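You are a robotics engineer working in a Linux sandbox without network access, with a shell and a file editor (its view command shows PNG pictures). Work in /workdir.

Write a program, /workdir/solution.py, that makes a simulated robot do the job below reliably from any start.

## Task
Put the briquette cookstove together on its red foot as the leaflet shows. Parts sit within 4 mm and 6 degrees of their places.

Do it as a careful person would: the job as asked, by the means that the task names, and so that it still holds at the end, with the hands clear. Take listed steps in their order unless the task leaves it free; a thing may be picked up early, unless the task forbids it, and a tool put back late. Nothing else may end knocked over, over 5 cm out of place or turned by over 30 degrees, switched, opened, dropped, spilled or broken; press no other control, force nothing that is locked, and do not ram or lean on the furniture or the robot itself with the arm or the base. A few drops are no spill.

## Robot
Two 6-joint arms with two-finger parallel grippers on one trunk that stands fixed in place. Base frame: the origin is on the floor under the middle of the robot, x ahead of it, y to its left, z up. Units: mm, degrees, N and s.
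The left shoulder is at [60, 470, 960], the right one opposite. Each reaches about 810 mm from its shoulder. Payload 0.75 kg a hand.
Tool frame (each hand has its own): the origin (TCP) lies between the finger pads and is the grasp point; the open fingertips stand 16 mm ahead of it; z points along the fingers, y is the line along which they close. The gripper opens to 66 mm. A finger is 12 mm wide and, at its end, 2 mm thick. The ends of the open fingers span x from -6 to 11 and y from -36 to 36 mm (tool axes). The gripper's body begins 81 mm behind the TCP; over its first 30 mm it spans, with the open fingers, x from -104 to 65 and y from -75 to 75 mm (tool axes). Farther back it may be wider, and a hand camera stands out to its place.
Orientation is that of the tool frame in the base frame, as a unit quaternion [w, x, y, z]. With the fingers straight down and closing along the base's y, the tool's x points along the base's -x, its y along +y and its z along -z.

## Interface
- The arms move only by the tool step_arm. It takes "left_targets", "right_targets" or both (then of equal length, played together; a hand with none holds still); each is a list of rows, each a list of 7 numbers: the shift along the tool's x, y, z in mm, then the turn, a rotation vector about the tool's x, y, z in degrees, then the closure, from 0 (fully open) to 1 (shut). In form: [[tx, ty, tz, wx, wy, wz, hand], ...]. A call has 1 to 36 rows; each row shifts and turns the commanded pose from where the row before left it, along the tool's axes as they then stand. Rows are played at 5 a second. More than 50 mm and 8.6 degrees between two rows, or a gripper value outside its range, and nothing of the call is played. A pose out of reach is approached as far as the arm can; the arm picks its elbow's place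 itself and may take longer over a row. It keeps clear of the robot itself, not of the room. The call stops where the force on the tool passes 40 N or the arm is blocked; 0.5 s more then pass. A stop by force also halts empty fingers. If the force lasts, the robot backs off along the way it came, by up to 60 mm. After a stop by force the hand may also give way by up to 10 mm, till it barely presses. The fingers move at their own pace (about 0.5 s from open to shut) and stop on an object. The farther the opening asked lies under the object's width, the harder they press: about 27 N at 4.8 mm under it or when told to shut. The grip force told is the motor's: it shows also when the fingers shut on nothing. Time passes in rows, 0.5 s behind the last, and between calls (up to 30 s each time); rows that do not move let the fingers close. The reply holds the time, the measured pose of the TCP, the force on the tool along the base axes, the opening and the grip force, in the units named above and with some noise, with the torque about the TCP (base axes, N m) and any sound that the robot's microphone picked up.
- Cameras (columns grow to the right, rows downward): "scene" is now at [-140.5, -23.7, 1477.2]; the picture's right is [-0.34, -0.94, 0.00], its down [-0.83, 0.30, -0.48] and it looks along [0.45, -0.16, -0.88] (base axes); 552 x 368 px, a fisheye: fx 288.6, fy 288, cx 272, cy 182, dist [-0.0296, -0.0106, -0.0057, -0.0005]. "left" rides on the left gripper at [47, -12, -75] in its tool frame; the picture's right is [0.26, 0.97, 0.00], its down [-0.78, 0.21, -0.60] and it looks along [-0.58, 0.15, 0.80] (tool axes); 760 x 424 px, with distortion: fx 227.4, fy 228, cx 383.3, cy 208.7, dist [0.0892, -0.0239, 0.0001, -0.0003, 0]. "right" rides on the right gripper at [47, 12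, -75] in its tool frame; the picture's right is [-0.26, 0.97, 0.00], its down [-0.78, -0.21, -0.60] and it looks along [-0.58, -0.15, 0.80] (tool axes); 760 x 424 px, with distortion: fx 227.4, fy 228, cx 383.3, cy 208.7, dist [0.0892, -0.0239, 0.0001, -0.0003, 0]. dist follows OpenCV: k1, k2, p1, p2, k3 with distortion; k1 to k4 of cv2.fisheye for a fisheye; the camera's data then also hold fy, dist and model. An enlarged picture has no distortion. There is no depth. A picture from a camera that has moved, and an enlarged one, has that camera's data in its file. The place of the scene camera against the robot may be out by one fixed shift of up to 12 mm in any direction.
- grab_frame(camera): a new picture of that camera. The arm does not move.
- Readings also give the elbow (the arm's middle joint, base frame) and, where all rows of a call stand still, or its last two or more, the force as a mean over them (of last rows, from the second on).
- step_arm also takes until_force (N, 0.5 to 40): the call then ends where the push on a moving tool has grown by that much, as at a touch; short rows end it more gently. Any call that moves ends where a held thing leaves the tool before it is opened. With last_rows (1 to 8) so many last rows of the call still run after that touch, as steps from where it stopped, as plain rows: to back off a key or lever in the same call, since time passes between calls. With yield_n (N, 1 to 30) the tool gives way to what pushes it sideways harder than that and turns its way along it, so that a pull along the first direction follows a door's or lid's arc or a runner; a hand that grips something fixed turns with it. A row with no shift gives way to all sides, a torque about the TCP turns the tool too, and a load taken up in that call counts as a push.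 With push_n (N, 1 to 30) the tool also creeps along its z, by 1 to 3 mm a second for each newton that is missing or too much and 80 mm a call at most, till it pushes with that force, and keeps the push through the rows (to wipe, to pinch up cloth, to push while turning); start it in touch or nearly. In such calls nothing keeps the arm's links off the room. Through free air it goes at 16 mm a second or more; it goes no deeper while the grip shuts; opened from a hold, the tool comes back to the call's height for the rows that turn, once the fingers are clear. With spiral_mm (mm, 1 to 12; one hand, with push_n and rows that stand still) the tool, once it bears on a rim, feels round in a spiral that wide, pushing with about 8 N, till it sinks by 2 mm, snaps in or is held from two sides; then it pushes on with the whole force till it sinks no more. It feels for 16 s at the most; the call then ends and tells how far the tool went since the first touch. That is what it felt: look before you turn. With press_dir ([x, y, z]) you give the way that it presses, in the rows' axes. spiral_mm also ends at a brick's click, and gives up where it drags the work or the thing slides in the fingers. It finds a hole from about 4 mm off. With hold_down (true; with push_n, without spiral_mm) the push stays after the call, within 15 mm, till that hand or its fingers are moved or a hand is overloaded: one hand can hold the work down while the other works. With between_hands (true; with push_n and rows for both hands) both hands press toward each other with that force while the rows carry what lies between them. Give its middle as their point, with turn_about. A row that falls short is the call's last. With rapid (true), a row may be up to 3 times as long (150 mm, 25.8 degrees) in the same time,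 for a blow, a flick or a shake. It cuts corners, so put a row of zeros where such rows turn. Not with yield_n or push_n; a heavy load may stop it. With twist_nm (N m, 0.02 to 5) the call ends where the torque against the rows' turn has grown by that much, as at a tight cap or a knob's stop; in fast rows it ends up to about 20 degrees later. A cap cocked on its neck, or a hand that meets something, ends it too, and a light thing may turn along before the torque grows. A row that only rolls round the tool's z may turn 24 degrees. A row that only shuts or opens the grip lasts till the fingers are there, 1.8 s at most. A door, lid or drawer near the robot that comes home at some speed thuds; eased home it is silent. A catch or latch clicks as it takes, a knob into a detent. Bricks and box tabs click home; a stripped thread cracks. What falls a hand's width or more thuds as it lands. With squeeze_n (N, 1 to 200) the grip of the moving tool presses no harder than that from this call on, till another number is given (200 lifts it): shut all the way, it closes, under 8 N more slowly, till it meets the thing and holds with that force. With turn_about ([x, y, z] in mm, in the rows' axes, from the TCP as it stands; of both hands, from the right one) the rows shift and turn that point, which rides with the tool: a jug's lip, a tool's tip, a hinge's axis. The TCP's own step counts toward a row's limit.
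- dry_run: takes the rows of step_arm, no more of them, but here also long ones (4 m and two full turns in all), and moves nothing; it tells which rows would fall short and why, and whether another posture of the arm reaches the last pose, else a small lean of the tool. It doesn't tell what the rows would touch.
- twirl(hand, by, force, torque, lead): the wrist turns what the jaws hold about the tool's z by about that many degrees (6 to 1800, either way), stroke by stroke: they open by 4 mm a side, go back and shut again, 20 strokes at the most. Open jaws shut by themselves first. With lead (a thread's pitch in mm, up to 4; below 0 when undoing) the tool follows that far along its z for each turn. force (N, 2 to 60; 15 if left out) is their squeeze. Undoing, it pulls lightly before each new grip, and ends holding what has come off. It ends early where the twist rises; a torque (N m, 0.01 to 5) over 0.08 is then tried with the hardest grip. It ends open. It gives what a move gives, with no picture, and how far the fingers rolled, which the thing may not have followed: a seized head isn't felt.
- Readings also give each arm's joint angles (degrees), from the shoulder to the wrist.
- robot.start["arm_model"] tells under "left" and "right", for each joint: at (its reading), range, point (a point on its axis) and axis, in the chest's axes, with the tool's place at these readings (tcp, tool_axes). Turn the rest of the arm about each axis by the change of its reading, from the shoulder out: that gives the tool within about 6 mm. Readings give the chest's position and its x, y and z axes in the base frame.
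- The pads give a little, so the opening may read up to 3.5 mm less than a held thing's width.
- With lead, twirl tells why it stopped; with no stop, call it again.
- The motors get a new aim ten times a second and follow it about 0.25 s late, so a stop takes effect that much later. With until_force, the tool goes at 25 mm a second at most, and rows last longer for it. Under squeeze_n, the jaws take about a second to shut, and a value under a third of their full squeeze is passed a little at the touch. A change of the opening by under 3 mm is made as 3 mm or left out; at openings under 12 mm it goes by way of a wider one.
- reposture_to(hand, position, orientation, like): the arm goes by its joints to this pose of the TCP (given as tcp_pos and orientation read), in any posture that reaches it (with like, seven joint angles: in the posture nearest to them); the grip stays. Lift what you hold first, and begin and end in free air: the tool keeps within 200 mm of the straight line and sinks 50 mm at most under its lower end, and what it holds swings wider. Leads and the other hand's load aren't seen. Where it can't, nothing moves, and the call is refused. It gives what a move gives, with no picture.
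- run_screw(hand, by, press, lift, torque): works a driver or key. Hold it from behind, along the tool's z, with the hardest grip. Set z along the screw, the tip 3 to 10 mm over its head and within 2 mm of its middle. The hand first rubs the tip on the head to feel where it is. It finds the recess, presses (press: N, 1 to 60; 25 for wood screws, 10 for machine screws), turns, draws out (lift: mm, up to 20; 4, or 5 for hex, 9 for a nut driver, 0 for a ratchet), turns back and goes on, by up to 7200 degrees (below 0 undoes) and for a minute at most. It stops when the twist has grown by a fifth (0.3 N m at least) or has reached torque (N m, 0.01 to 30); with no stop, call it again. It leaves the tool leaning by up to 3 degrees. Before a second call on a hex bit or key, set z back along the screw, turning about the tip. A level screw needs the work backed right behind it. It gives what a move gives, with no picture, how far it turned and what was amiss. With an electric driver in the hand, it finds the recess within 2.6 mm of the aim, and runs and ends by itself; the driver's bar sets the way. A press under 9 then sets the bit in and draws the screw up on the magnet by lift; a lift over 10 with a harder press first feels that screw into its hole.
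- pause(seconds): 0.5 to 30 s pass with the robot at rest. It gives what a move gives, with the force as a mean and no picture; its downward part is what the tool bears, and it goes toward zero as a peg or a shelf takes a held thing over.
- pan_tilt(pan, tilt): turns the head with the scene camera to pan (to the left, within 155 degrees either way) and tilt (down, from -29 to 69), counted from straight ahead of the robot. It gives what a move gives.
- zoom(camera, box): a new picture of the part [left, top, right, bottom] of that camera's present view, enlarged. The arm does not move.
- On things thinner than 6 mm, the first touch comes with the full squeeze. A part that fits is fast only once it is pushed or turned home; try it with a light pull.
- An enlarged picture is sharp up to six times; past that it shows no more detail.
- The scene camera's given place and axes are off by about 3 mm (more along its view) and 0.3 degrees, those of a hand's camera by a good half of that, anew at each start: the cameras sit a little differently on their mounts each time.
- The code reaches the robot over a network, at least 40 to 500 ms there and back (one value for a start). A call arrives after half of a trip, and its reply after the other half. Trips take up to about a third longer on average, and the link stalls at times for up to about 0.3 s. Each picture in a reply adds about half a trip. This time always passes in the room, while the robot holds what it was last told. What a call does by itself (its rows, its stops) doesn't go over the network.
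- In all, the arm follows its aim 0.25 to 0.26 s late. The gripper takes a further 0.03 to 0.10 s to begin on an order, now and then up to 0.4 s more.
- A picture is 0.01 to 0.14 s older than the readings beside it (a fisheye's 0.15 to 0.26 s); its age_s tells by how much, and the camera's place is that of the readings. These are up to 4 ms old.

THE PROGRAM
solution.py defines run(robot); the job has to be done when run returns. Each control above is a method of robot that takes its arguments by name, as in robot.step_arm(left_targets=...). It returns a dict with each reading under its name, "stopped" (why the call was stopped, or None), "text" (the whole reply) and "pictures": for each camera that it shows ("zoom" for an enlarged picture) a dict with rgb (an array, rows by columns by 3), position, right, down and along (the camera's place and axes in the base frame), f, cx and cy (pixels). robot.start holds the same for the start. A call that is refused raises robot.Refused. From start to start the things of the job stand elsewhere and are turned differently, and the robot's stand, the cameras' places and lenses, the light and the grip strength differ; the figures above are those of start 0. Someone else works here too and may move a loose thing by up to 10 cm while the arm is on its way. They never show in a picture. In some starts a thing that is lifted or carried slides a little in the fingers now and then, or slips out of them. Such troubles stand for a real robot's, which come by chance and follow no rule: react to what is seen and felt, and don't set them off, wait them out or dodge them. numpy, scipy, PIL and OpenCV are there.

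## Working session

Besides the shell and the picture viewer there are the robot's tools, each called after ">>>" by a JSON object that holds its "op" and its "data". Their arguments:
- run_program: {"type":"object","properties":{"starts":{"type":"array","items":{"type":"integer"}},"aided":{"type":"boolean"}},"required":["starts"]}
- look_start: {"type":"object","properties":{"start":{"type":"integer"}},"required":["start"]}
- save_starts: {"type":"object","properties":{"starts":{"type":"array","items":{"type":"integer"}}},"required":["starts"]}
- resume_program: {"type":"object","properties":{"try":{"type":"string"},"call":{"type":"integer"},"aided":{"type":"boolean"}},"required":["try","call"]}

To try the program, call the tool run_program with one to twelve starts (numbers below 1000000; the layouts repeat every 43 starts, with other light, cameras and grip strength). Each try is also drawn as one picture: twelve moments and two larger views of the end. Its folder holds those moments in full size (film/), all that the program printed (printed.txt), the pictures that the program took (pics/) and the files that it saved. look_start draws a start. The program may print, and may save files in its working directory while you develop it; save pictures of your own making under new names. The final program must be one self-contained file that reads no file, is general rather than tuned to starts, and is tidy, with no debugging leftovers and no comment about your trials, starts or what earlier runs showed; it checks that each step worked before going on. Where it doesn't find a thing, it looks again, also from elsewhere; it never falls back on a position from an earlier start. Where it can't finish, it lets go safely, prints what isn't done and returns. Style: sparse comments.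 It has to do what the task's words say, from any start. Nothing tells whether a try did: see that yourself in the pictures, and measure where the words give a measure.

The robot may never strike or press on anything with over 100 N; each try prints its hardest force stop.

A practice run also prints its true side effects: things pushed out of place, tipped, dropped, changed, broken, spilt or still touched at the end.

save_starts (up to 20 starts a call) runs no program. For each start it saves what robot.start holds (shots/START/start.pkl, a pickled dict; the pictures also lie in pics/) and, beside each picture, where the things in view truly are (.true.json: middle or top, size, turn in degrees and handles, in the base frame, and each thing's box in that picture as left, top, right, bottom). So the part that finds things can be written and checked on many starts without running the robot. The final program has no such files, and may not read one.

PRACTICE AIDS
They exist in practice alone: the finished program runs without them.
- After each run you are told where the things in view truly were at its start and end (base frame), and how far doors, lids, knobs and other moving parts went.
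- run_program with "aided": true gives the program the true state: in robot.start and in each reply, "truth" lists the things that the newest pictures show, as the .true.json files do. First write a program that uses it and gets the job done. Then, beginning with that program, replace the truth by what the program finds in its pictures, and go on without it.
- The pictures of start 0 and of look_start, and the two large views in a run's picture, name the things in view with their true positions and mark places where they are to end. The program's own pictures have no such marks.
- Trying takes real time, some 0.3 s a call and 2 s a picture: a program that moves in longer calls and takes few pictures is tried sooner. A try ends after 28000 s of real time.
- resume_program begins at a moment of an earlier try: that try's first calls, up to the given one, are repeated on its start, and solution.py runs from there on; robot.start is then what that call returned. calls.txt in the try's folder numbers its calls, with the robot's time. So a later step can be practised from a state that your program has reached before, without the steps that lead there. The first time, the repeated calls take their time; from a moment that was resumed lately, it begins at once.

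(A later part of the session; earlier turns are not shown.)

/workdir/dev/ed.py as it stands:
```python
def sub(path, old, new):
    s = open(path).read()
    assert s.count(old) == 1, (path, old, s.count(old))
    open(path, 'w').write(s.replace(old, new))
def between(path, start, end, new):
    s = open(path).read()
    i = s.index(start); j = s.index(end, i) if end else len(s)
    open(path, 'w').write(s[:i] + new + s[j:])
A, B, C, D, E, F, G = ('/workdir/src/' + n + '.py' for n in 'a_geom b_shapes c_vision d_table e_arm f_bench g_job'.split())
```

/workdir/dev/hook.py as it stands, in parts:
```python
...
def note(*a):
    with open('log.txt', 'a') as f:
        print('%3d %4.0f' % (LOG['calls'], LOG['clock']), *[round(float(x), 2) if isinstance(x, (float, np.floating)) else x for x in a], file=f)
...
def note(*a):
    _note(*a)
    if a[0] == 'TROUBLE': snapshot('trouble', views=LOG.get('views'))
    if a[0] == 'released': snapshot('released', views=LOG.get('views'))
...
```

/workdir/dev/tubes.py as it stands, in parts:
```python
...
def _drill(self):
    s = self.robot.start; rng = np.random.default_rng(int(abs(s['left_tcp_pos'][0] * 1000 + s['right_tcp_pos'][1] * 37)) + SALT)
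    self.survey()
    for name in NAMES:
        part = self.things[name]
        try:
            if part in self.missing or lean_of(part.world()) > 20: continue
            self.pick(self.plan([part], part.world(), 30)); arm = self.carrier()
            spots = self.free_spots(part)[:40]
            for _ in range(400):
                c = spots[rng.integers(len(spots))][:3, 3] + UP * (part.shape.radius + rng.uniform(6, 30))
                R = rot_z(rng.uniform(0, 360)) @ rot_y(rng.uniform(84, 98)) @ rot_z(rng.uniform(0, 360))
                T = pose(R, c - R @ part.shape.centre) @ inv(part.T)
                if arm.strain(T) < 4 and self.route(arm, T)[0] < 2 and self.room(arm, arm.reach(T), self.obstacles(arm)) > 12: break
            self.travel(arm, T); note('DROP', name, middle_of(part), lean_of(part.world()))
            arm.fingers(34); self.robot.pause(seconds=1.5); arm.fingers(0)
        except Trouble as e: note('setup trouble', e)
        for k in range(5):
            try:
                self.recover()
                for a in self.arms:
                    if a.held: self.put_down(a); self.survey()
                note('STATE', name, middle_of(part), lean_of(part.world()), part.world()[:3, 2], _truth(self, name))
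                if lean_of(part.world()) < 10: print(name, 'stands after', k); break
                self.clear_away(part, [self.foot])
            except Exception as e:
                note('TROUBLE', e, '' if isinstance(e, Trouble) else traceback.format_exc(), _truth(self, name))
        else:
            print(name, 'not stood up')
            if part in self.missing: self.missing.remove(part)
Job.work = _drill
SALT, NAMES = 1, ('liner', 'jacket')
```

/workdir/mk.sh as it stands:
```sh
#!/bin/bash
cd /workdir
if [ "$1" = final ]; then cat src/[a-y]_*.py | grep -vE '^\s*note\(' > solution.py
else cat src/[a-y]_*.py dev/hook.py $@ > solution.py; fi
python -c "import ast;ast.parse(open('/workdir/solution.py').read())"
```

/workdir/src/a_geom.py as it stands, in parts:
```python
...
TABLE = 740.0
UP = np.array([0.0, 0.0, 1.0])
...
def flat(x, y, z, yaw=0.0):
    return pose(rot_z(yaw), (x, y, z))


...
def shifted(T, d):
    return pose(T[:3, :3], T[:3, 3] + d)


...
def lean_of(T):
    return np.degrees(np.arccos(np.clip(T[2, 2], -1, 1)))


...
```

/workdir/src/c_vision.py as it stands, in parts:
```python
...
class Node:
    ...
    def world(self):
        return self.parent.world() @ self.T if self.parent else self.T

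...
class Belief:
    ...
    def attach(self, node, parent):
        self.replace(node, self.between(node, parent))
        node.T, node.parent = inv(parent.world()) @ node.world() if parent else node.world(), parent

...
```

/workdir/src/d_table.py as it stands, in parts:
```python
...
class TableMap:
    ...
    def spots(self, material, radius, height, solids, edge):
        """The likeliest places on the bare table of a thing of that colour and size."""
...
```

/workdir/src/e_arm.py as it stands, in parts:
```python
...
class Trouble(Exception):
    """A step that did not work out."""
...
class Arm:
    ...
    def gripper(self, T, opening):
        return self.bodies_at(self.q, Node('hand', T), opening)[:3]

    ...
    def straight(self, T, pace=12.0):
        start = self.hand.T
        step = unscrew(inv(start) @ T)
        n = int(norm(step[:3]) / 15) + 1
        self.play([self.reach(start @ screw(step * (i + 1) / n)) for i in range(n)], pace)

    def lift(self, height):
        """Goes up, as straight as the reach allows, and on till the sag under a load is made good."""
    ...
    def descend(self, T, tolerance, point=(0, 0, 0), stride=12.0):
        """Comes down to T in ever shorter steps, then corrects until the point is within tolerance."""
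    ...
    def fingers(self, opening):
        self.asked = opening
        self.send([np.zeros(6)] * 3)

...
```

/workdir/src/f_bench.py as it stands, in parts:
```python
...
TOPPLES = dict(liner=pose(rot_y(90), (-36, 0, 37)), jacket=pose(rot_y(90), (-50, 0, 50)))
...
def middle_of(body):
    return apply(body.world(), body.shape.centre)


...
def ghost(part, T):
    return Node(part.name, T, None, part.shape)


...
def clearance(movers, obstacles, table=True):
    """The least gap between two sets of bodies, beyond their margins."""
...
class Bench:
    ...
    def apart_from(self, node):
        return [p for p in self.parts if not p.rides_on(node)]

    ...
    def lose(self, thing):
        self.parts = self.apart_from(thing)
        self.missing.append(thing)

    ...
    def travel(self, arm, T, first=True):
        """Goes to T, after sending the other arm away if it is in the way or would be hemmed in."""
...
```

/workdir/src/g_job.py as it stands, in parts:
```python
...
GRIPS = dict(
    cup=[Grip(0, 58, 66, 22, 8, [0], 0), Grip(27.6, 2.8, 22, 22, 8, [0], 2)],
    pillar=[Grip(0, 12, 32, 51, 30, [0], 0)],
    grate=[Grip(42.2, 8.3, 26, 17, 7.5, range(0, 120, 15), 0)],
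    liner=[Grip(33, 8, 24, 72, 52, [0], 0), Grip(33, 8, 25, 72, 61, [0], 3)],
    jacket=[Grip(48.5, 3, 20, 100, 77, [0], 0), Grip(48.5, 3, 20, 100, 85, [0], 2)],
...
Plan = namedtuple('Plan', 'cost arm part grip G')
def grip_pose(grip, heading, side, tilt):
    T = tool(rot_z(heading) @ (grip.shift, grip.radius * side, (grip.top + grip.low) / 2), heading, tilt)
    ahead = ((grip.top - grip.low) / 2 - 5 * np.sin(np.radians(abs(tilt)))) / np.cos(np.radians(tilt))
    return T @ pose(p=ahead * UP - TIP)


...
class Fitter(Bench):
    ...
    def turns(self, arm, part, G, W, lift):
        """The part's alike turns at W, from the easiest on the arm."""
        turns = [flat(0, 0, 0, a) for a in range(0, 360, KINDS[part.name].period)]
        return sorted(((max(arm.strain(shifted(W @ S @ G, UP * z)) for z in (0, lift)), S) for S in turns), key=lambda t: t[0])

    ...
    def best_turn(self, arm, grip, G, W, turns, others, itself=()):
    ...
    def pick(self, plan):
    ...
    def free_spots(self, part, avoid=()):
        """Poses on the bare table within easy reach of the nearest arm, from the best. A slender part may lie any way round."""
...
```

>>> {"op": "run_program", "data": {"starts": [0,1,2,3,4,5], "aided": true}}

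```text
start 0: the program ran to its end; ended at 169 s after 83 calls; force stops 0; side effects: none; picture: runs/043_start0/film.png
truly, at the start (base frame, mm): stove foot middle [559.0, 2.0, 756.0], turned -93.0 degrees; ash cup middle [411.0, -43.0, 751.0], turned -24.0 degrees; pillar middle [402.0, 397.0, 778.0], turned -97.0 degrees; pillar middle [395.0, 349.0, 778.0], turned -97.0 degrees; pillar middle [389.0, 301.0, 778.0], turned -97.0 degrees; grate middle [614.0, 197.0, 749.0], turned 70.0 degrees; clay liner middle [622.0, 340.0, 776.0], turned -174.0 degrees; stove jacket middle [521.0, -171.0, 790.0], turned -87.0 degrees; top ring middle [581.0, -454.0, 755.0], turned -176.0 degrees; pot rest middle [375.0, -201.0, 770.0], turned -90.0 degrees; pot rest middle [375.0, -249.0, 770.0], turned -90.0 degrees; pot rest middle [374.0, -297.0, 770.0], turned -90.0 degrees; pillar block middle [395.0, 349.0, 753.0], turned -97.0 degrees; slotted holder middle [375.0, -249.0, 751.0], turned -90.0 degrees
truly, at the end (base frame, mm): stove foot middle [559.0, 2.0, 756.0], turned -93.0 degrees; ash cup middle [411.0, -43.0, 751.0], turned -24.0 degrees; pillar middle [389.0, 301.0, 778.0], turned -97.0 degrees; grate middle [614.0, 197.0, 749.0], turned 70.0 degrees; clay liner middle [469.0, 522.0, 776.0], turned -114.0 degrees; stove jacket middle [436.0, -360.0, 790.0], turned 137.0 degrees; top ring middle [581.0, -454.0, 755.0], turned -176.0 degrees; pot rest middle [374.0, -247.0, 770.0], turned -90.0 degrees; pot rest middle [374.0, -295.0, 770.0], turned -90.0 degrees; pillar block middle [395.0, 349.0, 753.0], turned -97.0 degrees
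liner stands after 0
jacket stands after 0
The stove is assembled.

start 1: the program ran to its end; ended at 172 s after 84 calls; force stops 0; side effects: none; picture: runs/043_start1/film.png
truly, at the start (base frame, mm): stove foot middle [428.0, -20.0, 756.0], turned -97.0 degrees; ash cup middle [632.0, -67.0, 751.0], turned -164.0 degrees; pillar middle [362.0, 294.0, 778.0], turned -81.0 degrees; pillar middle [370.0, 246.0, 778.0], turned -81.0 degrees; pillar middle [378.0, 199.0, 778.0], turned -81.0 degrees; grate middle [513.0, 180.0, 749.0], turned -133.0 degrees; clay liner middle [538.0, 374.0, 776.0], turned 83.0 degrees; stove jacket middle [563.0, -244.0, 790.0], turned 17.0 degrees; top ring middle [585.0, -451.0, 755.0], turned -82.0 degrees; pot rest middle [356.0, -245.0, 770.0], turned -107.0 degrees; pot rest middle [342.0, -290.0, 770.0], turned -107.0 degrees; pot rest middle [328.0, -336.0, 770.0], turned -107.0 degrees; pillar block middle [370.0, 246.0, 753.0], turned -81.0 degrees; slotted holder middle [342.0, -290.0, 751.0], turned -107.0 degrees
truly, at the end (base frame, mm): stove foot middle [428.0, -20.0, 756.0], turned -97.0 degrees; ash cup middle [632.0, -67.0, 751.0], turned -164.0 degrees; pillar middle [362.0, 294.0, 778.0], turned -81.0 degrees; pillar middle [370.0, 246.0, 778.0], turned -81.0 degrees; pillar middle [378.0, 199.0, 778.0], turned -81.0 degrees; grate middle [513.0, 180.0, 749.0], turned -133.0 degrees; clay liner middle [520.0, 494.0, 776.0], turned -137.0 degrees; stove jacket middle [550.0, -330.0, 790.0], turned 93.0 degrees; top ring middle [585.0, -451.0, 755.0], turned -82.0 degrees; pot rest middle [328.0, -336.0, 770.0], turned -107.0 degrees; slotted holder middle [342.0, -290.0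, 751.0], turned -107.0 degrees; pillar block middle [370.0, 246.0, 753.0], turned -81.0 degrees
liner stands after 0
jacket stands after 0
The stove is assembled.

start 2: the program ran to its end; ended at 177 s after 107 calls; force stops 0; side effects: none; picture: runs/043_start2/film.png
truly, at the start (base frame, mm): stove foot middle [534.0, -18.0, 756.0], turned 93.0 degrees; ash cup middle [385.0, -19.0, 751.0], turned 2.0 degrees; pillar middle [372.0, 343.0, 778.0], turned -66.0 degrees; pillar middle [392.0, 299.0, 778.0], turned -66.0 degrees; pillar middle [412.0, 256.0, 778.0], turned -66.0 degrees; grate middle [559.0, 210.0, 749.0], turned -125.0 degrees; clay liner middle [411.0, 478.0, 776.0], turned -59.0 degrees; stove jacket middle [547.0, -185.0, 790.0], turned -100.0 degrees; top ring middle [658.0, -403.0, 755.0], turned 170.0 degrees; pot rest middle [382.0, -222.0, 770.0], turned -76.0 degrees; pot rest middle [393.0, -268.0, 770.0], turned -76.0 degrees; pot rest middle [405.0, -315.0, 770.0], turned -76.0 degrees; pillar block middle [392.0, 299.0, 753.0], turned -66.0 degrees; slotted holder middle [393.0, -268.0, 751.0], turned -76.0 degrees
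truly, at the end (base frame, mm): stove foot middle [534.0, -18.0, 756.0], turned 93.0 degrees; ash cup middle [385.0, -19.0, 751.0], turned 2.0 degrees; pillar middle [372.0, 343.0, 778.0], turned -66.0 degrees; pillar middle [392.0, 299.0, 778.0], turned -66.0 degrees; pillar middle [412.0, 256.0, 778.0], turned -66.0 degrees; grate middle [559.0, 210.0, 749.0], turned -125.0 degrees; clay liner middle [549.0, 378.0, 776.0], turned -65.0 degrees; stove jacket middle [451.0, -426.0, 790.0], turned -158.0 degrees; top ring middle [658.0, -403.0, 755.0], turned 170.0 degrees; pot rest middle [382.0, -222.0, 770.0], turned -76.0 degrees; pot rest middle [393.0, -268.0, 770.0], turned -76.0 degrees; pot rest middle [405.0, -315.0, 770.0], turned -76.0 degrees; pillar block middle [392.0, 299.0, 753.0], turned -66.0 degrees
liner stands after 0
jacket stands after 0
The stove is assembled.

start 3: the program ran to its end; ended at 189 s after 109 calls; force stops 0; side effects: none; picture: runs/043_start3/film.png
truly, at the start (base frame, mm): stove foot middle [545.0, 59.0, 756.0], turned -102.0 degrees; ash cup middle [289.0, 39.0, 751.0], turned 130.0 degrees; pillar middle [364.0, 476.0, 778.0], turned -86.0 degrees; pillar middle [367.0, 428.0, 778.0], turned -86.0 degrees; pillar middle [370.0, 380.0, 778.0], turned -86.0 degrees; grate middle [503.0, 291.0, 749.0], turned 74.0 degrees; clay liner middle [506.0, 435.0, 776.0], turned -57.0 degrees; stove jacket middle [472.0, -160.0, 790.0], turned 71.0 degrees; top ring middle [493.0, -437.0, 755.0], turned 171.0 degrees; pot rest middle [353.0, -127.0, 770.0], turned -88.0 degrees; pot rest middle [354.0, -175.0, 770.0], turned -88.0 degrees; pot rest middle [356.0, -222.0, 770.0], turned -88.0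 degrees; pillar block middle [367.0, 428.0, 753.0], turned -86.0 degrees; slotted holder middle [354.0, -175.0, 751.0], turned -88.0 degrees
truly, at the end (base frame, mm): stove foot middle [545.0, 59.0, 756.0], turned -102.0 degrees; ash cup middle [289.0, 39.0, 751.0], turned 130.0 degrees; pillar middle [364.0, 476.0, 778.0], turned -86.0 degrees; grate middle [503.0, 291.0, 749.0], turned 74.0 degrees; clay liner middle [447.0, 524.0, 776.0], turned 119.0 degrees; stove jacket middle [499.0, -268.0, 790.0], turned 94.0 degrees; top ring middle [493.0, -437.0, 755.0], turned 171.0 degrees; pot rest middle [353.0, -127.0, 770.0], turned -88.0 degrees; pot rest middle [354.0, -175.0, 770.0], turned -88.0 degrees; pot rest middle [356.0, -222.0, 770.0], turned -88.0 degrees; pillar block middle [367.0, 428.0, 753.0], turned -86.0 degrees
liner stands after 0
jacket stands after 0
The stove is assembled.

start 4: the program ran to its end; ended at 154 s after 90 calls; force stops 0; side effects: none; picture: runs/043_start4/film.png
truly, at the start (base frame, mm): stove foot middle [464.0, -180.0, 756.0], turned 173.0 degrees; ash cup middle [627.0, -168.0, 751.0], turned -47.0 degrees; pillar middle [386.0, 282.0, 778.0], turned -66.0 degrees; pillar middle [424.0, 194.0, 778.0], turned -66.0 degrees; grate middle [612.0, 95.0, 749.0], turned -140.0 degrees; clay liner middle [437.0, -3.0, 776.0], turned 40.0 degrees; stove jacket middle [664.0, -298.0, 790.0], turned -157.0 degrees; top ring middle [540.0, -465.0, 755.0], turned -101.0 degrees; pot rest middle [403.0, -364.0, 770.0], turned -92.0 degrees; pot rest middle [401.0, -412.0, 770.0], turned -92.0 degrees; pot rest middle [399.0, -460.0, 770.0], turned -92.0 degrees; pillar block middle [405.0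, 238.0, 753.0], turned -66.0 degrees; slotted holder middle [401.0, -412.0, 751.0], turned -92.0 degrees
truly, at the end (base frame, mm): stove foot middle [464.0, -180.0, 756.0], turned 173.0 degrees; ash cup middle [627.0, -168.0, 751.0], turned -47.0 degrees; grate middle [612.0, 95.0, 749.0], turned -140.0 degrees; clay liner middle [528.0, -12.0, 776.0], turned 40.0 degrees; stove jacket middle [578.0, -634.0, 790.0], turned 128.0 degrees; top ring middle [540.0, -465.0, 755.0], turned -101.0 degrees; pot rest middle [403.0, -364.0, 770.0], turned -92.0 degrees; pot rest middle [401.0, -412.0, 770.0], turned -92.0 degrees; pot rest middle [399.0, -460.0, 770.0], turned -92.0 degrees; slotted holder middle [401.0, -412.0, 751.0], turned -92.0 degrees
liner stands after 0
jacket stands after 1
The stove is assembled.

start 5: the program ran to its end; ended at 183 s after 93 calls; force stops 0; side effects: none; picture: runs/043_start5/film.png
truly, at the start (base frame, mm): stove foot middle [586.0, -78.0, 756.0], turned -161.0 degrees; ash cup middle [428.0, 93.0, 751.0], turned 93.0 degrees; pillar middle [473.0, 267.0, 778.0], turned -122.0 degrees; pillar middle [448.0, 226.0, 778.0], turned -122.0 degrees; pillar middle [422.0, 185.0, 778.0], turned -122.0 degrees; grate middle [620.0, 169.0, 749.0], turned 108.0 degrees; clay liner middle [621.0, 348.0, 776.0], turned -85.0 degrees; stove jacket middle [413.0, -57.0, 790.0], turned 3.0 degrees; top ring middle [653.0, -398.0, 755.0], turned 76.0 degrees; pot rest middle [466.0, -247.0, 770.0], turned -119.0 degrees; pot rest middle [443.0, -289.0, 770.0], turned -119.0 degrees; pot rest middle [419.0, -331.0, 770.0], turned -119.0 degrees; pillar block middle [448.0, 226.0, 753.0], turned -122.0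 degrees; slotted holder middle [443.0, -289.0, 751.0], turned -119.0 degrees
truly, at the end (base frame, mm): stove foot middle [586.0, -78.0, 756.0], turned -161.0 degrees; ash cup middle [428.0, 93.0, 751.0], turned 93.0 degrees; pillar middle [473.0, 267.0, 778.0], turned -122.0 degrees; pillar middle [448.0, 226.0, 778.0], turned -122.0 degrees; pillar middle [422.0, 185.0, 778.0], turned -122.0 degrees; grate middle [620.0, 169.0, 749.0], turned 108.0 degrees; clay liner middle [452.0, 372.0, 776.0], turned -37.0 degrees; stove jacket middle [510.0, -534.0, 790.0], turned -47.0 degrees; top ring middle [653.0, -398.0, 755.0], turned 76.0 degrees; pot rest middle [466.0, -247.0, 770.0], turned -119.0 degrees; pot rest middle [443.0, -289.0, 770.0], turned -119.0 degrees; pot rest middle [419.0, -331.0, 770.0], turned -119.0 degrees; slotted holder middle [443.0, -289.0, 751.0], turned -119.0 degrees
liner stands after 0
jacket stands after 0
The stove is assembled.
```

```bash
cd /workdir && for s in 0 1 2 3 4 5; do echo == $s; grep -E "DROP|STATE|top|TROUBLE|trouble" runs/043_start$s/log.txt | head -20; done
```

```text
== 0
 31   59 DROP liner [470.2 565.3 818.6] 89.9
 48   87 top liner [0. 0.] 0.0
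 49   87 STATE liner [492.2 519.7 776. ] 0.0 [0. 0. 1.] [{'centre': [469.0, 522.0, 776.0], 'yaw': -114.0, 'tilt': 0, 'foot_top_z': [740.0, 812.0]}]
 63  124 DROP jacket [ 473.6 -386.1  841.6] 95.63
 81  159 top jacket [38.7  0.9] 0.0
 82  159 STATE jacket [ 453.2 -367.1  790. ] 0.0 [-0.  0.  1.] [{'centre': [436.0, -360.0, 790.0], 'yaw': 137.0, 'tilt': 0, 'foot_top_z': [740.0, 840.0]}]
== 1
 30   57 DROP liner [495.  507.3 812.4] 91.6
 48   90 top liner [0. 0.] 0.0
 49   90 STATE liner [521.8 508.4 776. ] 0.0 [-0. -0.  1.] [{'centre': [520.0, 494.0, 776.0], 'yaw': -137.0, 'tilt': 0, 'foot_top_z': [740.0, 812.0]}]
 64  128 DROP jacket [ 474.1 -265.6  835.6] 93.96
 82  162 top jacket [52.4 10.1] 0.0
 83  162 STATE jacket [ 554.1 -319.2  790. ] 0.0 [0. 0. 1.] [{'centre': [550.0, -330.0, 790.0], 'yaw': 93.0, 'tilt': 0, 'foot_top_z': [740.0, 840.0]}]
== 2
 35   53 DROP liner [563.9 474.3 800.2] 84.41
 64   93 STATE liner [551.4 389.6 776. ] 0.0 [-0. -0.  1.] [{'centre': [549.0, 378.0, 776.0], 'yaw': -65.0, 'tilt': 0, 'foot_top_z': [740.0, 812.0]}]
 80  141 DROP jacket [ 428.2 -538.3  830.8] 88.69
107  177 STATE jacket [ 458.8 -420.6  790. ] 0.0 [0. 0. 1.] [{'centre': [451.0, -426.0, 790.0], 'yaw': -158.0, 'tilt': 0, 'foot_top_z': [740.0, 840.0]}]
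== 3
 33   54 DROP liner [473.5 595.8 816.6] 88.22
 64   80 top liner [0. 0.] 0.0
 65   80 STATE liner [463.8 530.1 776. ] 0.0 [0. 0. 1.] [{'centre': [447.0, 524.0, 776.0], 'yaw': 119.0, 'tilt': 0, 'foot_top_z': [740.0, 812.0]}]
 79  132 DROP jacket [ 600.4 -296.8  835.1] 92.67
109  188 STATE jacket [ 512.5 -267.8  790. ] 0.0 [ 0. -0.  1.] [{'centre': [499.0, -268.0, 790.0], 'yaw': 94.0, 'tilt': 0, 'foot_top_z': [740.0, 840.0]}]
== 4
 19   27 setup trouble the liner is not seen where it should be
 26   39 STATE liner [532.   -3.2 776. ] 0.0 [-0. -0.  1.] [{'centre': [528.0, -12.0, 776.0], 'yaw': 40.0, 'tilt': 0, 'foot_top_z': [740.0, 812.0]}]
 41   72 DROP jacket [ 399.4 -570.1  819.7] 84.47
 58   97 top jacket [ 0.7 49.3] 90.0
 59   97 STATE jacket [ 406.9 -569.1  790. ] 90.0 [-1.  -0.1 -0. ] [{'centre': [407.0, -575.0, 790.0], 'yaw': -87.0, 'tilt': 90, 'foot_top_z': [725.0, 855.0]}]
 90  153 STATE jacket [ 580.2 -628.8  790. ] 0.0 [0. 0. 1.] [{'centre': [578.0, -634.0, 790.0], 'yaw': 128.0, 'tilt': 0, 'foot_top_z': [740.0, 840.0]}]
== 5
 33   56 DROP liner [469.1 388.5 809.3] 85.51
 50   84 top liner [0. 0.] 0.0
 51   84 STATE liner [453.8 369.3 776. ] 0.0 [0. 0. 1.] [{'centre': [452.0, 372.0, 776.0], 'yaw': -37.0, 'tilt': 0, 'foot_top_z': [740.0, 812.0]}]
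 64  123 DROP jacket [ 503.6 -622.9  826.9] 98.18
 93  181 STATE jacket [ 508.7 -540.6  790. ] 0.0 [0. 0. 1.] [{'centre': [510.0, -534.0, 790.0], 'yaw': -47.0, 'tilt': 0, 'foot_top_z': [740.0, 840.0]}]
```

```bash
cd /workdir && python - <<'E'
exec(open('/workdir/dev/ed.py').read())
p='/workdir/dev/tubes.py'
s=open(p).read()
a=s.index("            self.pick(self.plan([part], part.world(), 30))")
b=s.index("        except Trouble as e: note('setup trouble', e)")
s=s[:a]+'''            spots = self.free_spots(part)[:40]
            plan = None
            for _ in range(40):
                c = spots[rng.integers(len(spots))][:3, 3]
                W = shifted(flat(c[0], c[1], TABLE, rng.uniform(0, 360)) @ TOPPLES[name], UP * 4)
                here = part.world()
                opts = []
                for arm in self.arms:
                    for grip, side, tilt in product(GRIPS[name][:1], (1, -1), range(-54, 55, 9)):
                        G = grip_pose(grip, 0, side, tilt)
                        if clearance(arm.gripper(G, grip.opening), [ghost(part, np.eye(4))], False) <= 0: continue
                        c1, S1 = self.best_turn(arm, grip, G, here, self.turns(arm, part, G, here, 55), [p for p in self.parts if p is not part], [part])
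                        if c1 == np.inf: continue
                        c2, S2 = self.best_turn(arm, grip, G, W, self.turns(arm, part, G, W, 30), self.apart_from(part))
                        if c2 < np.inf: opts.append((c1 + c2, Plan(0, arm, part, grip, S1 @ G), W @ S2 @ G))
                if opts and min(o[0] for o in opts) < 10:
                    _, plan, T = min(opts, key=lambda o: o[0]); break
            if plan is None: raise Trouble('no lying pose')
            self.pick(plan); arm = plan.arm
            self.travel(arm, shifted(T, UP * 25)); arm.descend(shifted(T, UP * 2), 3); note('DROP', name, middle_of(part), lean_of(part.world()))
            arm.fingers(30); arm.straight(shifted(arm.hand.T, W[:3, 2] * 45), 6)
            self.belief.attach(part, self.scene); self.lose(part); arm.held = None; arm.grip = None; arm.lift(80)
'''+s[b:]
open(p,'w').write(s)
E
./mk.sh dev/tubes.py
```

```text
(no output)
```

>>> {"op": "run_program", "data": {"starts": [0,1,2,3], "aided": true}}

```text
start 0: the program ran to its end; ended at 238 s after 111 calls; force stops 0; side effects: none; picture: runs/044_start0/film.png
truly, at the start (base frame, mm): stove foot middle [559.0, 2.0, 756.0], turned -93.0 degrees; ash cup middle [411.0, -43.0, 751.0], turned -24.0 degrees; pillar middle [402.0, 397.0, 778.0], turned -97.0 degrees; pillar middle [395.0, 349.0, 778.0], turned -97.0 degrees; pillar middle [389.0, 301.0, 778.0], turned -97.0 degrees; grate middle [614.0, 197.0, 749.0], turned 70.0 degrees; clay liner middle [622.0, 340.0, 776.0], turned -174.0 degrees; stove jacket middle [521.0, -171.0, 790.0], turned -87.0 degrees; top ring middle [581.0, -454.0, 755.0], turned -176.0 degrees; pot rest middle [375.0, -201.0, 770.0], turned -90.0 degrees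; pot rest middle [375.0, -249.0, 770.0], turned -90.0 degrees; pot rest middle [374.0, -297.0, 770.0], turned -90.0 degrees; pillar block middle [395.0, 349.0, 753.0], turned -97.0 degrees; slotted holder middle [375.0, -249.0, 751.0], turned -90.0 degrees
truly, at the end (base frame, mm): stove foot middle [559.0, 2.0, 756.0], turned -93.0 degrees; ash cup middle [411.0, -43.0, 751.0], turned -24.0 degrees; pillar middle [402.0, 397.0, 778.0], turned -97.0 degrees; pillar middle [395.0, 349.0, 778.0], turned -97.0 degrees; pillar middle [389.0, 301.0, 778.0], turned -97.0 degrees; grate middle [614.0, 197.0, 749.0], turned 70.0 degrees; clay liner middle [508.0, 553.0, 776.0], turned 101.0 degrees; stove jacket middle [431.0, -560.0, 790.0], turned -128.0 degrees; top ring middle [581.0, -454.0, 755.0], turned -176.0 degrees; pot rest middle [375.0, -201.0, 770.0], turned -90.0 degrees; pot rest middle [375.0, -249.0, 770.0], turned -90.0 degrees; pot rest middle [374.0, -297.0, 770.0], turned -90.0 degrees; pillar block middle [395.0, 349.0, 753.0], turned -97.0 degrees
liner stands after 0
jacket stands after 1
The stove is assembled.

start 1: the program ran to its end; ended at 306 s after 156 calls; force stops 0; side effects: none; picture: runs/044_start1/film.png
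truly, at the start (base frame, mm): stove foot middle [428.0, -20.0, 756.0], turned -97.0 degrees; ash cup middle [632.0, -67.0, 751.0], turned -164.0 degrees; pillar middle [362.0, 294.0, 778.0], turned -81.0 degrees; pillar middle [370.0, 246.0, 778.0], turned -81.0 degrees; pillar middle [378.0, 199.0, 778.0], turned -81.0 degrees; grate middle [513.0, 180.0, 749.0], turned -133.0 degrees; clay liner middle [538.0, 374.0, 776.0], turned 83.0 degrees; stove jacket middle [563.0, -244.0, 790.0], turned 17.0 degrees; top ring middle [585.0, -451.0, 755.0], turned -82.0 degrees; pot rest middle [356.0, -245.0, 770.0], turned -107.0 degrees; pot rest middle [342.0, -290.0, 770.0], turned -107.0 degrees; pot rest middle [328.0, -336.0, 770.0], turned -107.0 degrees; pillar block middle [370.0, 246.0, 753.0], turned -81.0 degrees; slotted holder middle [342.0, -290.0, 751.0], turned -107.0 degrees
truly, at the end (base frame, mm): stove foot middle [428.0, -20.0, 756.0], turned -97.0 degrees; ash cup middle [632.0, -67.0, 751.0], turned -164.0 degrees; pillar middle [362.0, 294.0, 778.0], turned -81.0 degrees; pillar middle [370.0, 246.0, 778.0], turned -81.0 degrees; pillar middle [378.0, 199.0, 778.0], turned -81.0 degrees; grate middle [513.0, 180.0, 749.0], turned -133.0 degrees; clay liner middle [379.0, 496.0, 776.0], turned -105.0 degrees; stove jacket middle [341.0, -577.0, 790.0], turned -41.0 degrees; top ring middle [585.0, -451.0, 755.0], turned -82.0 degrees; pot rest middle [356.0, -245.0, 770.0], turned -107.0 degrees; pot rest middle [342.0, -290.0, 770.0], turned -107.0 degrees; pot rest middle [328.0, -336.0, 770.0], turned -107.0 degrees; slotted holder middle [342.0, -290.0, 751.0], turned -107.0 degrees; pillar block middle [370.0, 246.0, 753.0], turned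 -81.0 degrees
liner stands after 1
jacket stands after 1
The stove is assembled.

start 2: the program ran to its end; ended at 201 s after 110 calls; force stops 0; side effects: none; picture: runs/044_start2/film.png
truly, at the start (base frame, mm): stove foot middle [534.0, -18.0, 756.0], turned 93.0 degrees; ash cup middle [385.0, -19.0, 751.0], turned 2.0 degrees; pillar middle [372.0, 343.0, 778.0], turned -66.0 degrees; pillar middle [392.0, 299.0, 778.0], turned -66.0 degrees; pillar middle [412.0, 256.0, 778.0], turned -66.0 degrees; grate middle [559.0, 210.0, 749.0], turned -125.0 degrees; clay liner middle [411.0, 478.0, 776.0], turned -59.0 degrees; stove jacket middle [547.0, -185.0, 790.0], turned -100.0 degrees; top ring middle [658.0, -403.0, 755.0], turned 170.0 degrees; pot rest middle [382.0, -222.0, 770.0], turned -76.0 degrees; pot rest middle [393.0, -268.0, 770.0], turned -76.0 degrees; pot rest middle [405.0, -315.0, 770.0], turned -76.0 degrees; pillar block middle [392.0, 299.0, 753.0], turned -66.0 degrees; slotted holder middle [393.0, -268.0, 751.0], turned -76.0 degrees
truly, at the end (base frame, mm): stove foot middle [534.0, -18.0, 756.0], turned 93.0 degrees; ash cup middle [385.0, -19.0, 751.0], turned 2.0 degrees; grate middle [559.0, 210.0, 749.0], turned -125.0 degrees; clay liner middle [544.0, 617.0, 776.0], turned -79.0 degrees; stove jacket middle [456.0, -455.0, 790.0], turned 131.0 degrees; top ring middle [658.0, -403.0, 755.0], turned 170.0 degrees; pot rest middle [382.0, -222.0, 770.0], turned -76.0 degrees; pot rest middle [393.0, -268.0, 770.0], turned -76.0 degrees; pot rest middle [405.0, -315.0, 770.0], turned -76.0 degrees; pillar block middle [392.0, 299.0, 753.0], turned -66.0 degrees
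liner stands after 0
jacket stands after 1
The stove is assembled.

start 3: the program ran to its end; ended at 157 s after 89 calls; force stops 0; side effects: none; picture: runs/044_start3/film.png
truly, at the start (base frame, mm): stove foot middle [545.0, 59.0, 756.0], turned -102.0 degrees; ash cup middle [289.0, 39.0, 751.0], turned 130.0 degrees; pillar middle [364.0, 476.0, 778.0], turned -86.0 degrees; pillar middle [367.0, 428.0, 778.0], turned -86.0 degrees; pillar middle [370.0, 380.0, 778.0], turned -86.0 degrees; grate middle [503.0, 291.0, 749.0], turned 74.0 degrees; clay liner middle [506.0, 435.0, 776.0], turned -57.0 degrees; stove jacket middle [472.0, -160.0, 790.0], turned 71.0 degrees; top ring middle [493.0, -437.0, 755.0], turned 171.0 degrees; pot rest middle [353.0, -127.0, 770.0], turned -88.0 degrees; pot rest middle [354.0, -175.0, 770.0], turned -88.0 degrees; pot rest middle [356.0, -222.0, 770.0], turned -88.0 degrees; pillar block middle [367.0, 428.0, 753.0], turned -86.0 degrees; slotted holder middle [354.0, -175.0, 751.0], turned -88.0 degrees
truly, at the end (base frame, mm): stove foot middle [545.0, 59.0, 756.0], turned -102.0 degrees; ash cup middle [289.0, 39.0, 751.0], turned 130.0 degrees; grate middle [503.0, 291.0, 749.0], turned 74.0 degrees; clay liner middle [457.0, 399.0, 776.0], turned -57.0 degrees; stove jacket middle [530.0, -270.0, 790.0], turned -16.0 degrees; top ring middle [493.0, -437.0, 755.0], turned 171.0 degrees; pot rest middle [353.0, -127.0, 770.0], turned -88.0 degrees; pot rest middle [354.0, -175.0, 770.0], turned -88.0 degrees; pot rest middle [356.0, -222.0, 770.0], turned -88.0 degrees; pillar block middle [367.0, 428.0, 753.0], turned -86.0 degrees
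liner stands after 0
jacket stands after 1
The stove is assembled.
```

```bash
cd /workdir && for s in 0 1 2 3; do echo == $s; grep -E "DROP|STATE|top|TROUBLE|trouble|plan" runs/044_start$s/log.txt | head -30; done
```

```text
== 0
 17   13 plan left liner 0 width 8 low 52 tilt 27.0
 34   64 DROP liner [529.1 569.6 786.6] 89.21
 47   89 top liner [0. 0.] 0.0
 48   89 STATE liner [530.9 550.3 776. ] 0.0 [0. 0. 1.] [{'centre': [508.0, 553.0, 776.0], 'yaw': 101.0, 'tilt': 0, 'foot_top_z': [740.0, 812.0]}]
 48   89 plan right jacket 0 width 3 low 77 tilt 45.0
 66  137 DROP jacket [ 534.6 -624.2  800. ] 88.4
 80  169 top jacket [35.6  1.7] 90.0
 81  169 STATE jacket [ 517.8 -630.5  790. ] 90.0 [-0.6  0.8 -0. ] [{'centre': [503.0, -622.0, 790.0], 'yaw': -143.0, 'tilt': 90, 'foot_top_z': [733.0, 846.0]}]
 81  169 plan right jacket 2.2 width 3 low 77 tilt 18.0
111  235 STATE jacket [ 446.3 -569.4  790. ] 0.0 [-0.  0.  1.] [{'centre': [431.0, -560.0, 790.0], 'yaw': -128.0, 'tilt': 0, 'foot_top_z': [740.0, 840.0]}]
== 1
 17   12 plan left liner 0 width 8 low 52 tilt 27.0
 33   67 DROP liner [524.7 540.4 787.8] 89.95
 61   96 top liner [3985.4 4627.7] 89.4
 62   96 STATE liner [446.5 523.7 778.4] 90.6 [-1.  -0.3 -0. ] [{'centre': [446.0, 510.0, 777.0], 'yaw': -74.0, 'tilt': 90, 'foot_top_z': [737.0, 817.0]}]
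 62   96 plan left liner 9.75 width 8 low 61 tilt 36.0
 95  180 STATE liner [378.  509.6 776. ] 0.0 [-0. -0.  1.] [{'centre': [379.0, 496.0, 776.0], 'yaw': -105.0, 'tilt': 0, 'foot_top_z': [740.0, 812.0]}]
 95  180 plan right jacket 0 width 3 low 77 tilt 18.0
112  217 DROP jacket [ 439.9 -600.6  797.7] 89.89
125  242 top jacket [49.1  2.9] 90.0
126  242 STATE jacket [ 451.6 -600.9  790. ] 90.0 [ 0.7  0.7 -0. ] [{'centre': [446.0, -611.0, 790.0], 'yaw': -42.0, 'tilt': 90, 'foot_top_z': [719.0, 861.0]}]
126  242 plan right jacket 2.17 width 3 low 77 tilt 27.0
156  304 STATE jacket [ 348.  -569.2  790. ] 0.0 [ 0. -0.  1.] [{'centre': [341.0, -577.0, 790.0], 'yaw': -41.0, 'tilt': 0, 'foot_top_z': [740.0, 840.0]}]
== 2
 17   11 plan left liner 0 width 8 low 52 tilt 27.0
 32   58 DROP liner [536.6 629.3 787.8] 88.06
 47   81 top liner [0. 0.] 0.0
 48   81 STATE liner [545.4 630.3 776. ] 0.0 [0. 0. 1.] [{'centre': [544.0, 617.0, 776.0], 'yaw': -79.0, 'tilt': 0, 'foot_top_z': [740.0, 812.0]}]
 48   81 plan right jacket 0 width 3 low 77 tilt 27.0
 64  115 DROP jacket [ 397.8 -538.3  794.9] 89.44
 78  142 top jacket [ 1.9 78.2] 90.0
 79  142 STATE jacket [ 390.3 -534.5  790. ] 90.0 [-0.5 -0.9  0. ] [{'centre': [385.0, -541.0, 790.0], 'yaw': 148.0, 'tilt': 90, 'foot_top_z': [730.0, 850.0]}]
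 79  142 plan right jacket 0.29 width 3 low 77 tilt 0.0
110  201 STATE jacket [ 460.  -448.7  790. ] 0.0 [-0.  0.  1.] [{'centre': [456.0, -455.0, 790.0], 'yaw': 131.0, 'tilt': 0, 'foot_top_z': [740.0, 840.0]}]
== 3
 17   12 plan left liner 0 width 8 low 52 tilt 27.0
 20   30 setup trouble the liner is not seen where it should be
 27   38 STATE liner [474.6 405.8 776. ] 0.0 [-0. -0.  1.] [{'centre': [457.0, 399.0, 776.0], 'yaw': -57.0, 'tilt': 0, 'foot_top_z': [740.0, 812.0]}]
 27   38 plan right jacket 0 width 3 low 77 tilt 36.0
 42   76 DROP jacket [ 631.  -357.6  797.5] 89.93
 55   97 top jacket [ 2.  49.7] 90.0
 56   97 STATE jacket [ 643.9 -369.7  790. ] 90.0 [-0.3 -0.9 -0. ] [{'centre': [629.0, -371.0, 790.0], 'yaw': -19.0, 'tilt': 90, 'foot_top_z': [719.0, 860.0]}]
 56   97 plan right jacket 1.11 width 3 low 77 tilt 9.0
 89  156 STATE jacket [ 545.8 -269.3  790. ] 0.0 [-0.  0.  1.] [{'centre': [530.0, -270.0, 790.0], 'yaw': -16.0, 'tilt': 0, 'foot_top_z': [740.0, 840.0]}]
```

```bash
cd /workdir && cp -r src bak/src_045 && ./mk.sh && tail -5 solution.py
```

```text
        note(traceback.format_exc()); print('EXC', traceback.format_exc().strip().split('\n')[-1])
    job = LOG['job']; pickle.dump(PLAYS, open('plays.pkl', 'wb'))
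    for a in job.arms: note(a.name, a.error, unscrew(inv(a.mount) @ a.camera.T), a.lag)
    for p in job.parts: note(p.name, unscrew(p.world()))
    note('real', time.time() - LOG['t0'], 'cpu', time.process_time())
```

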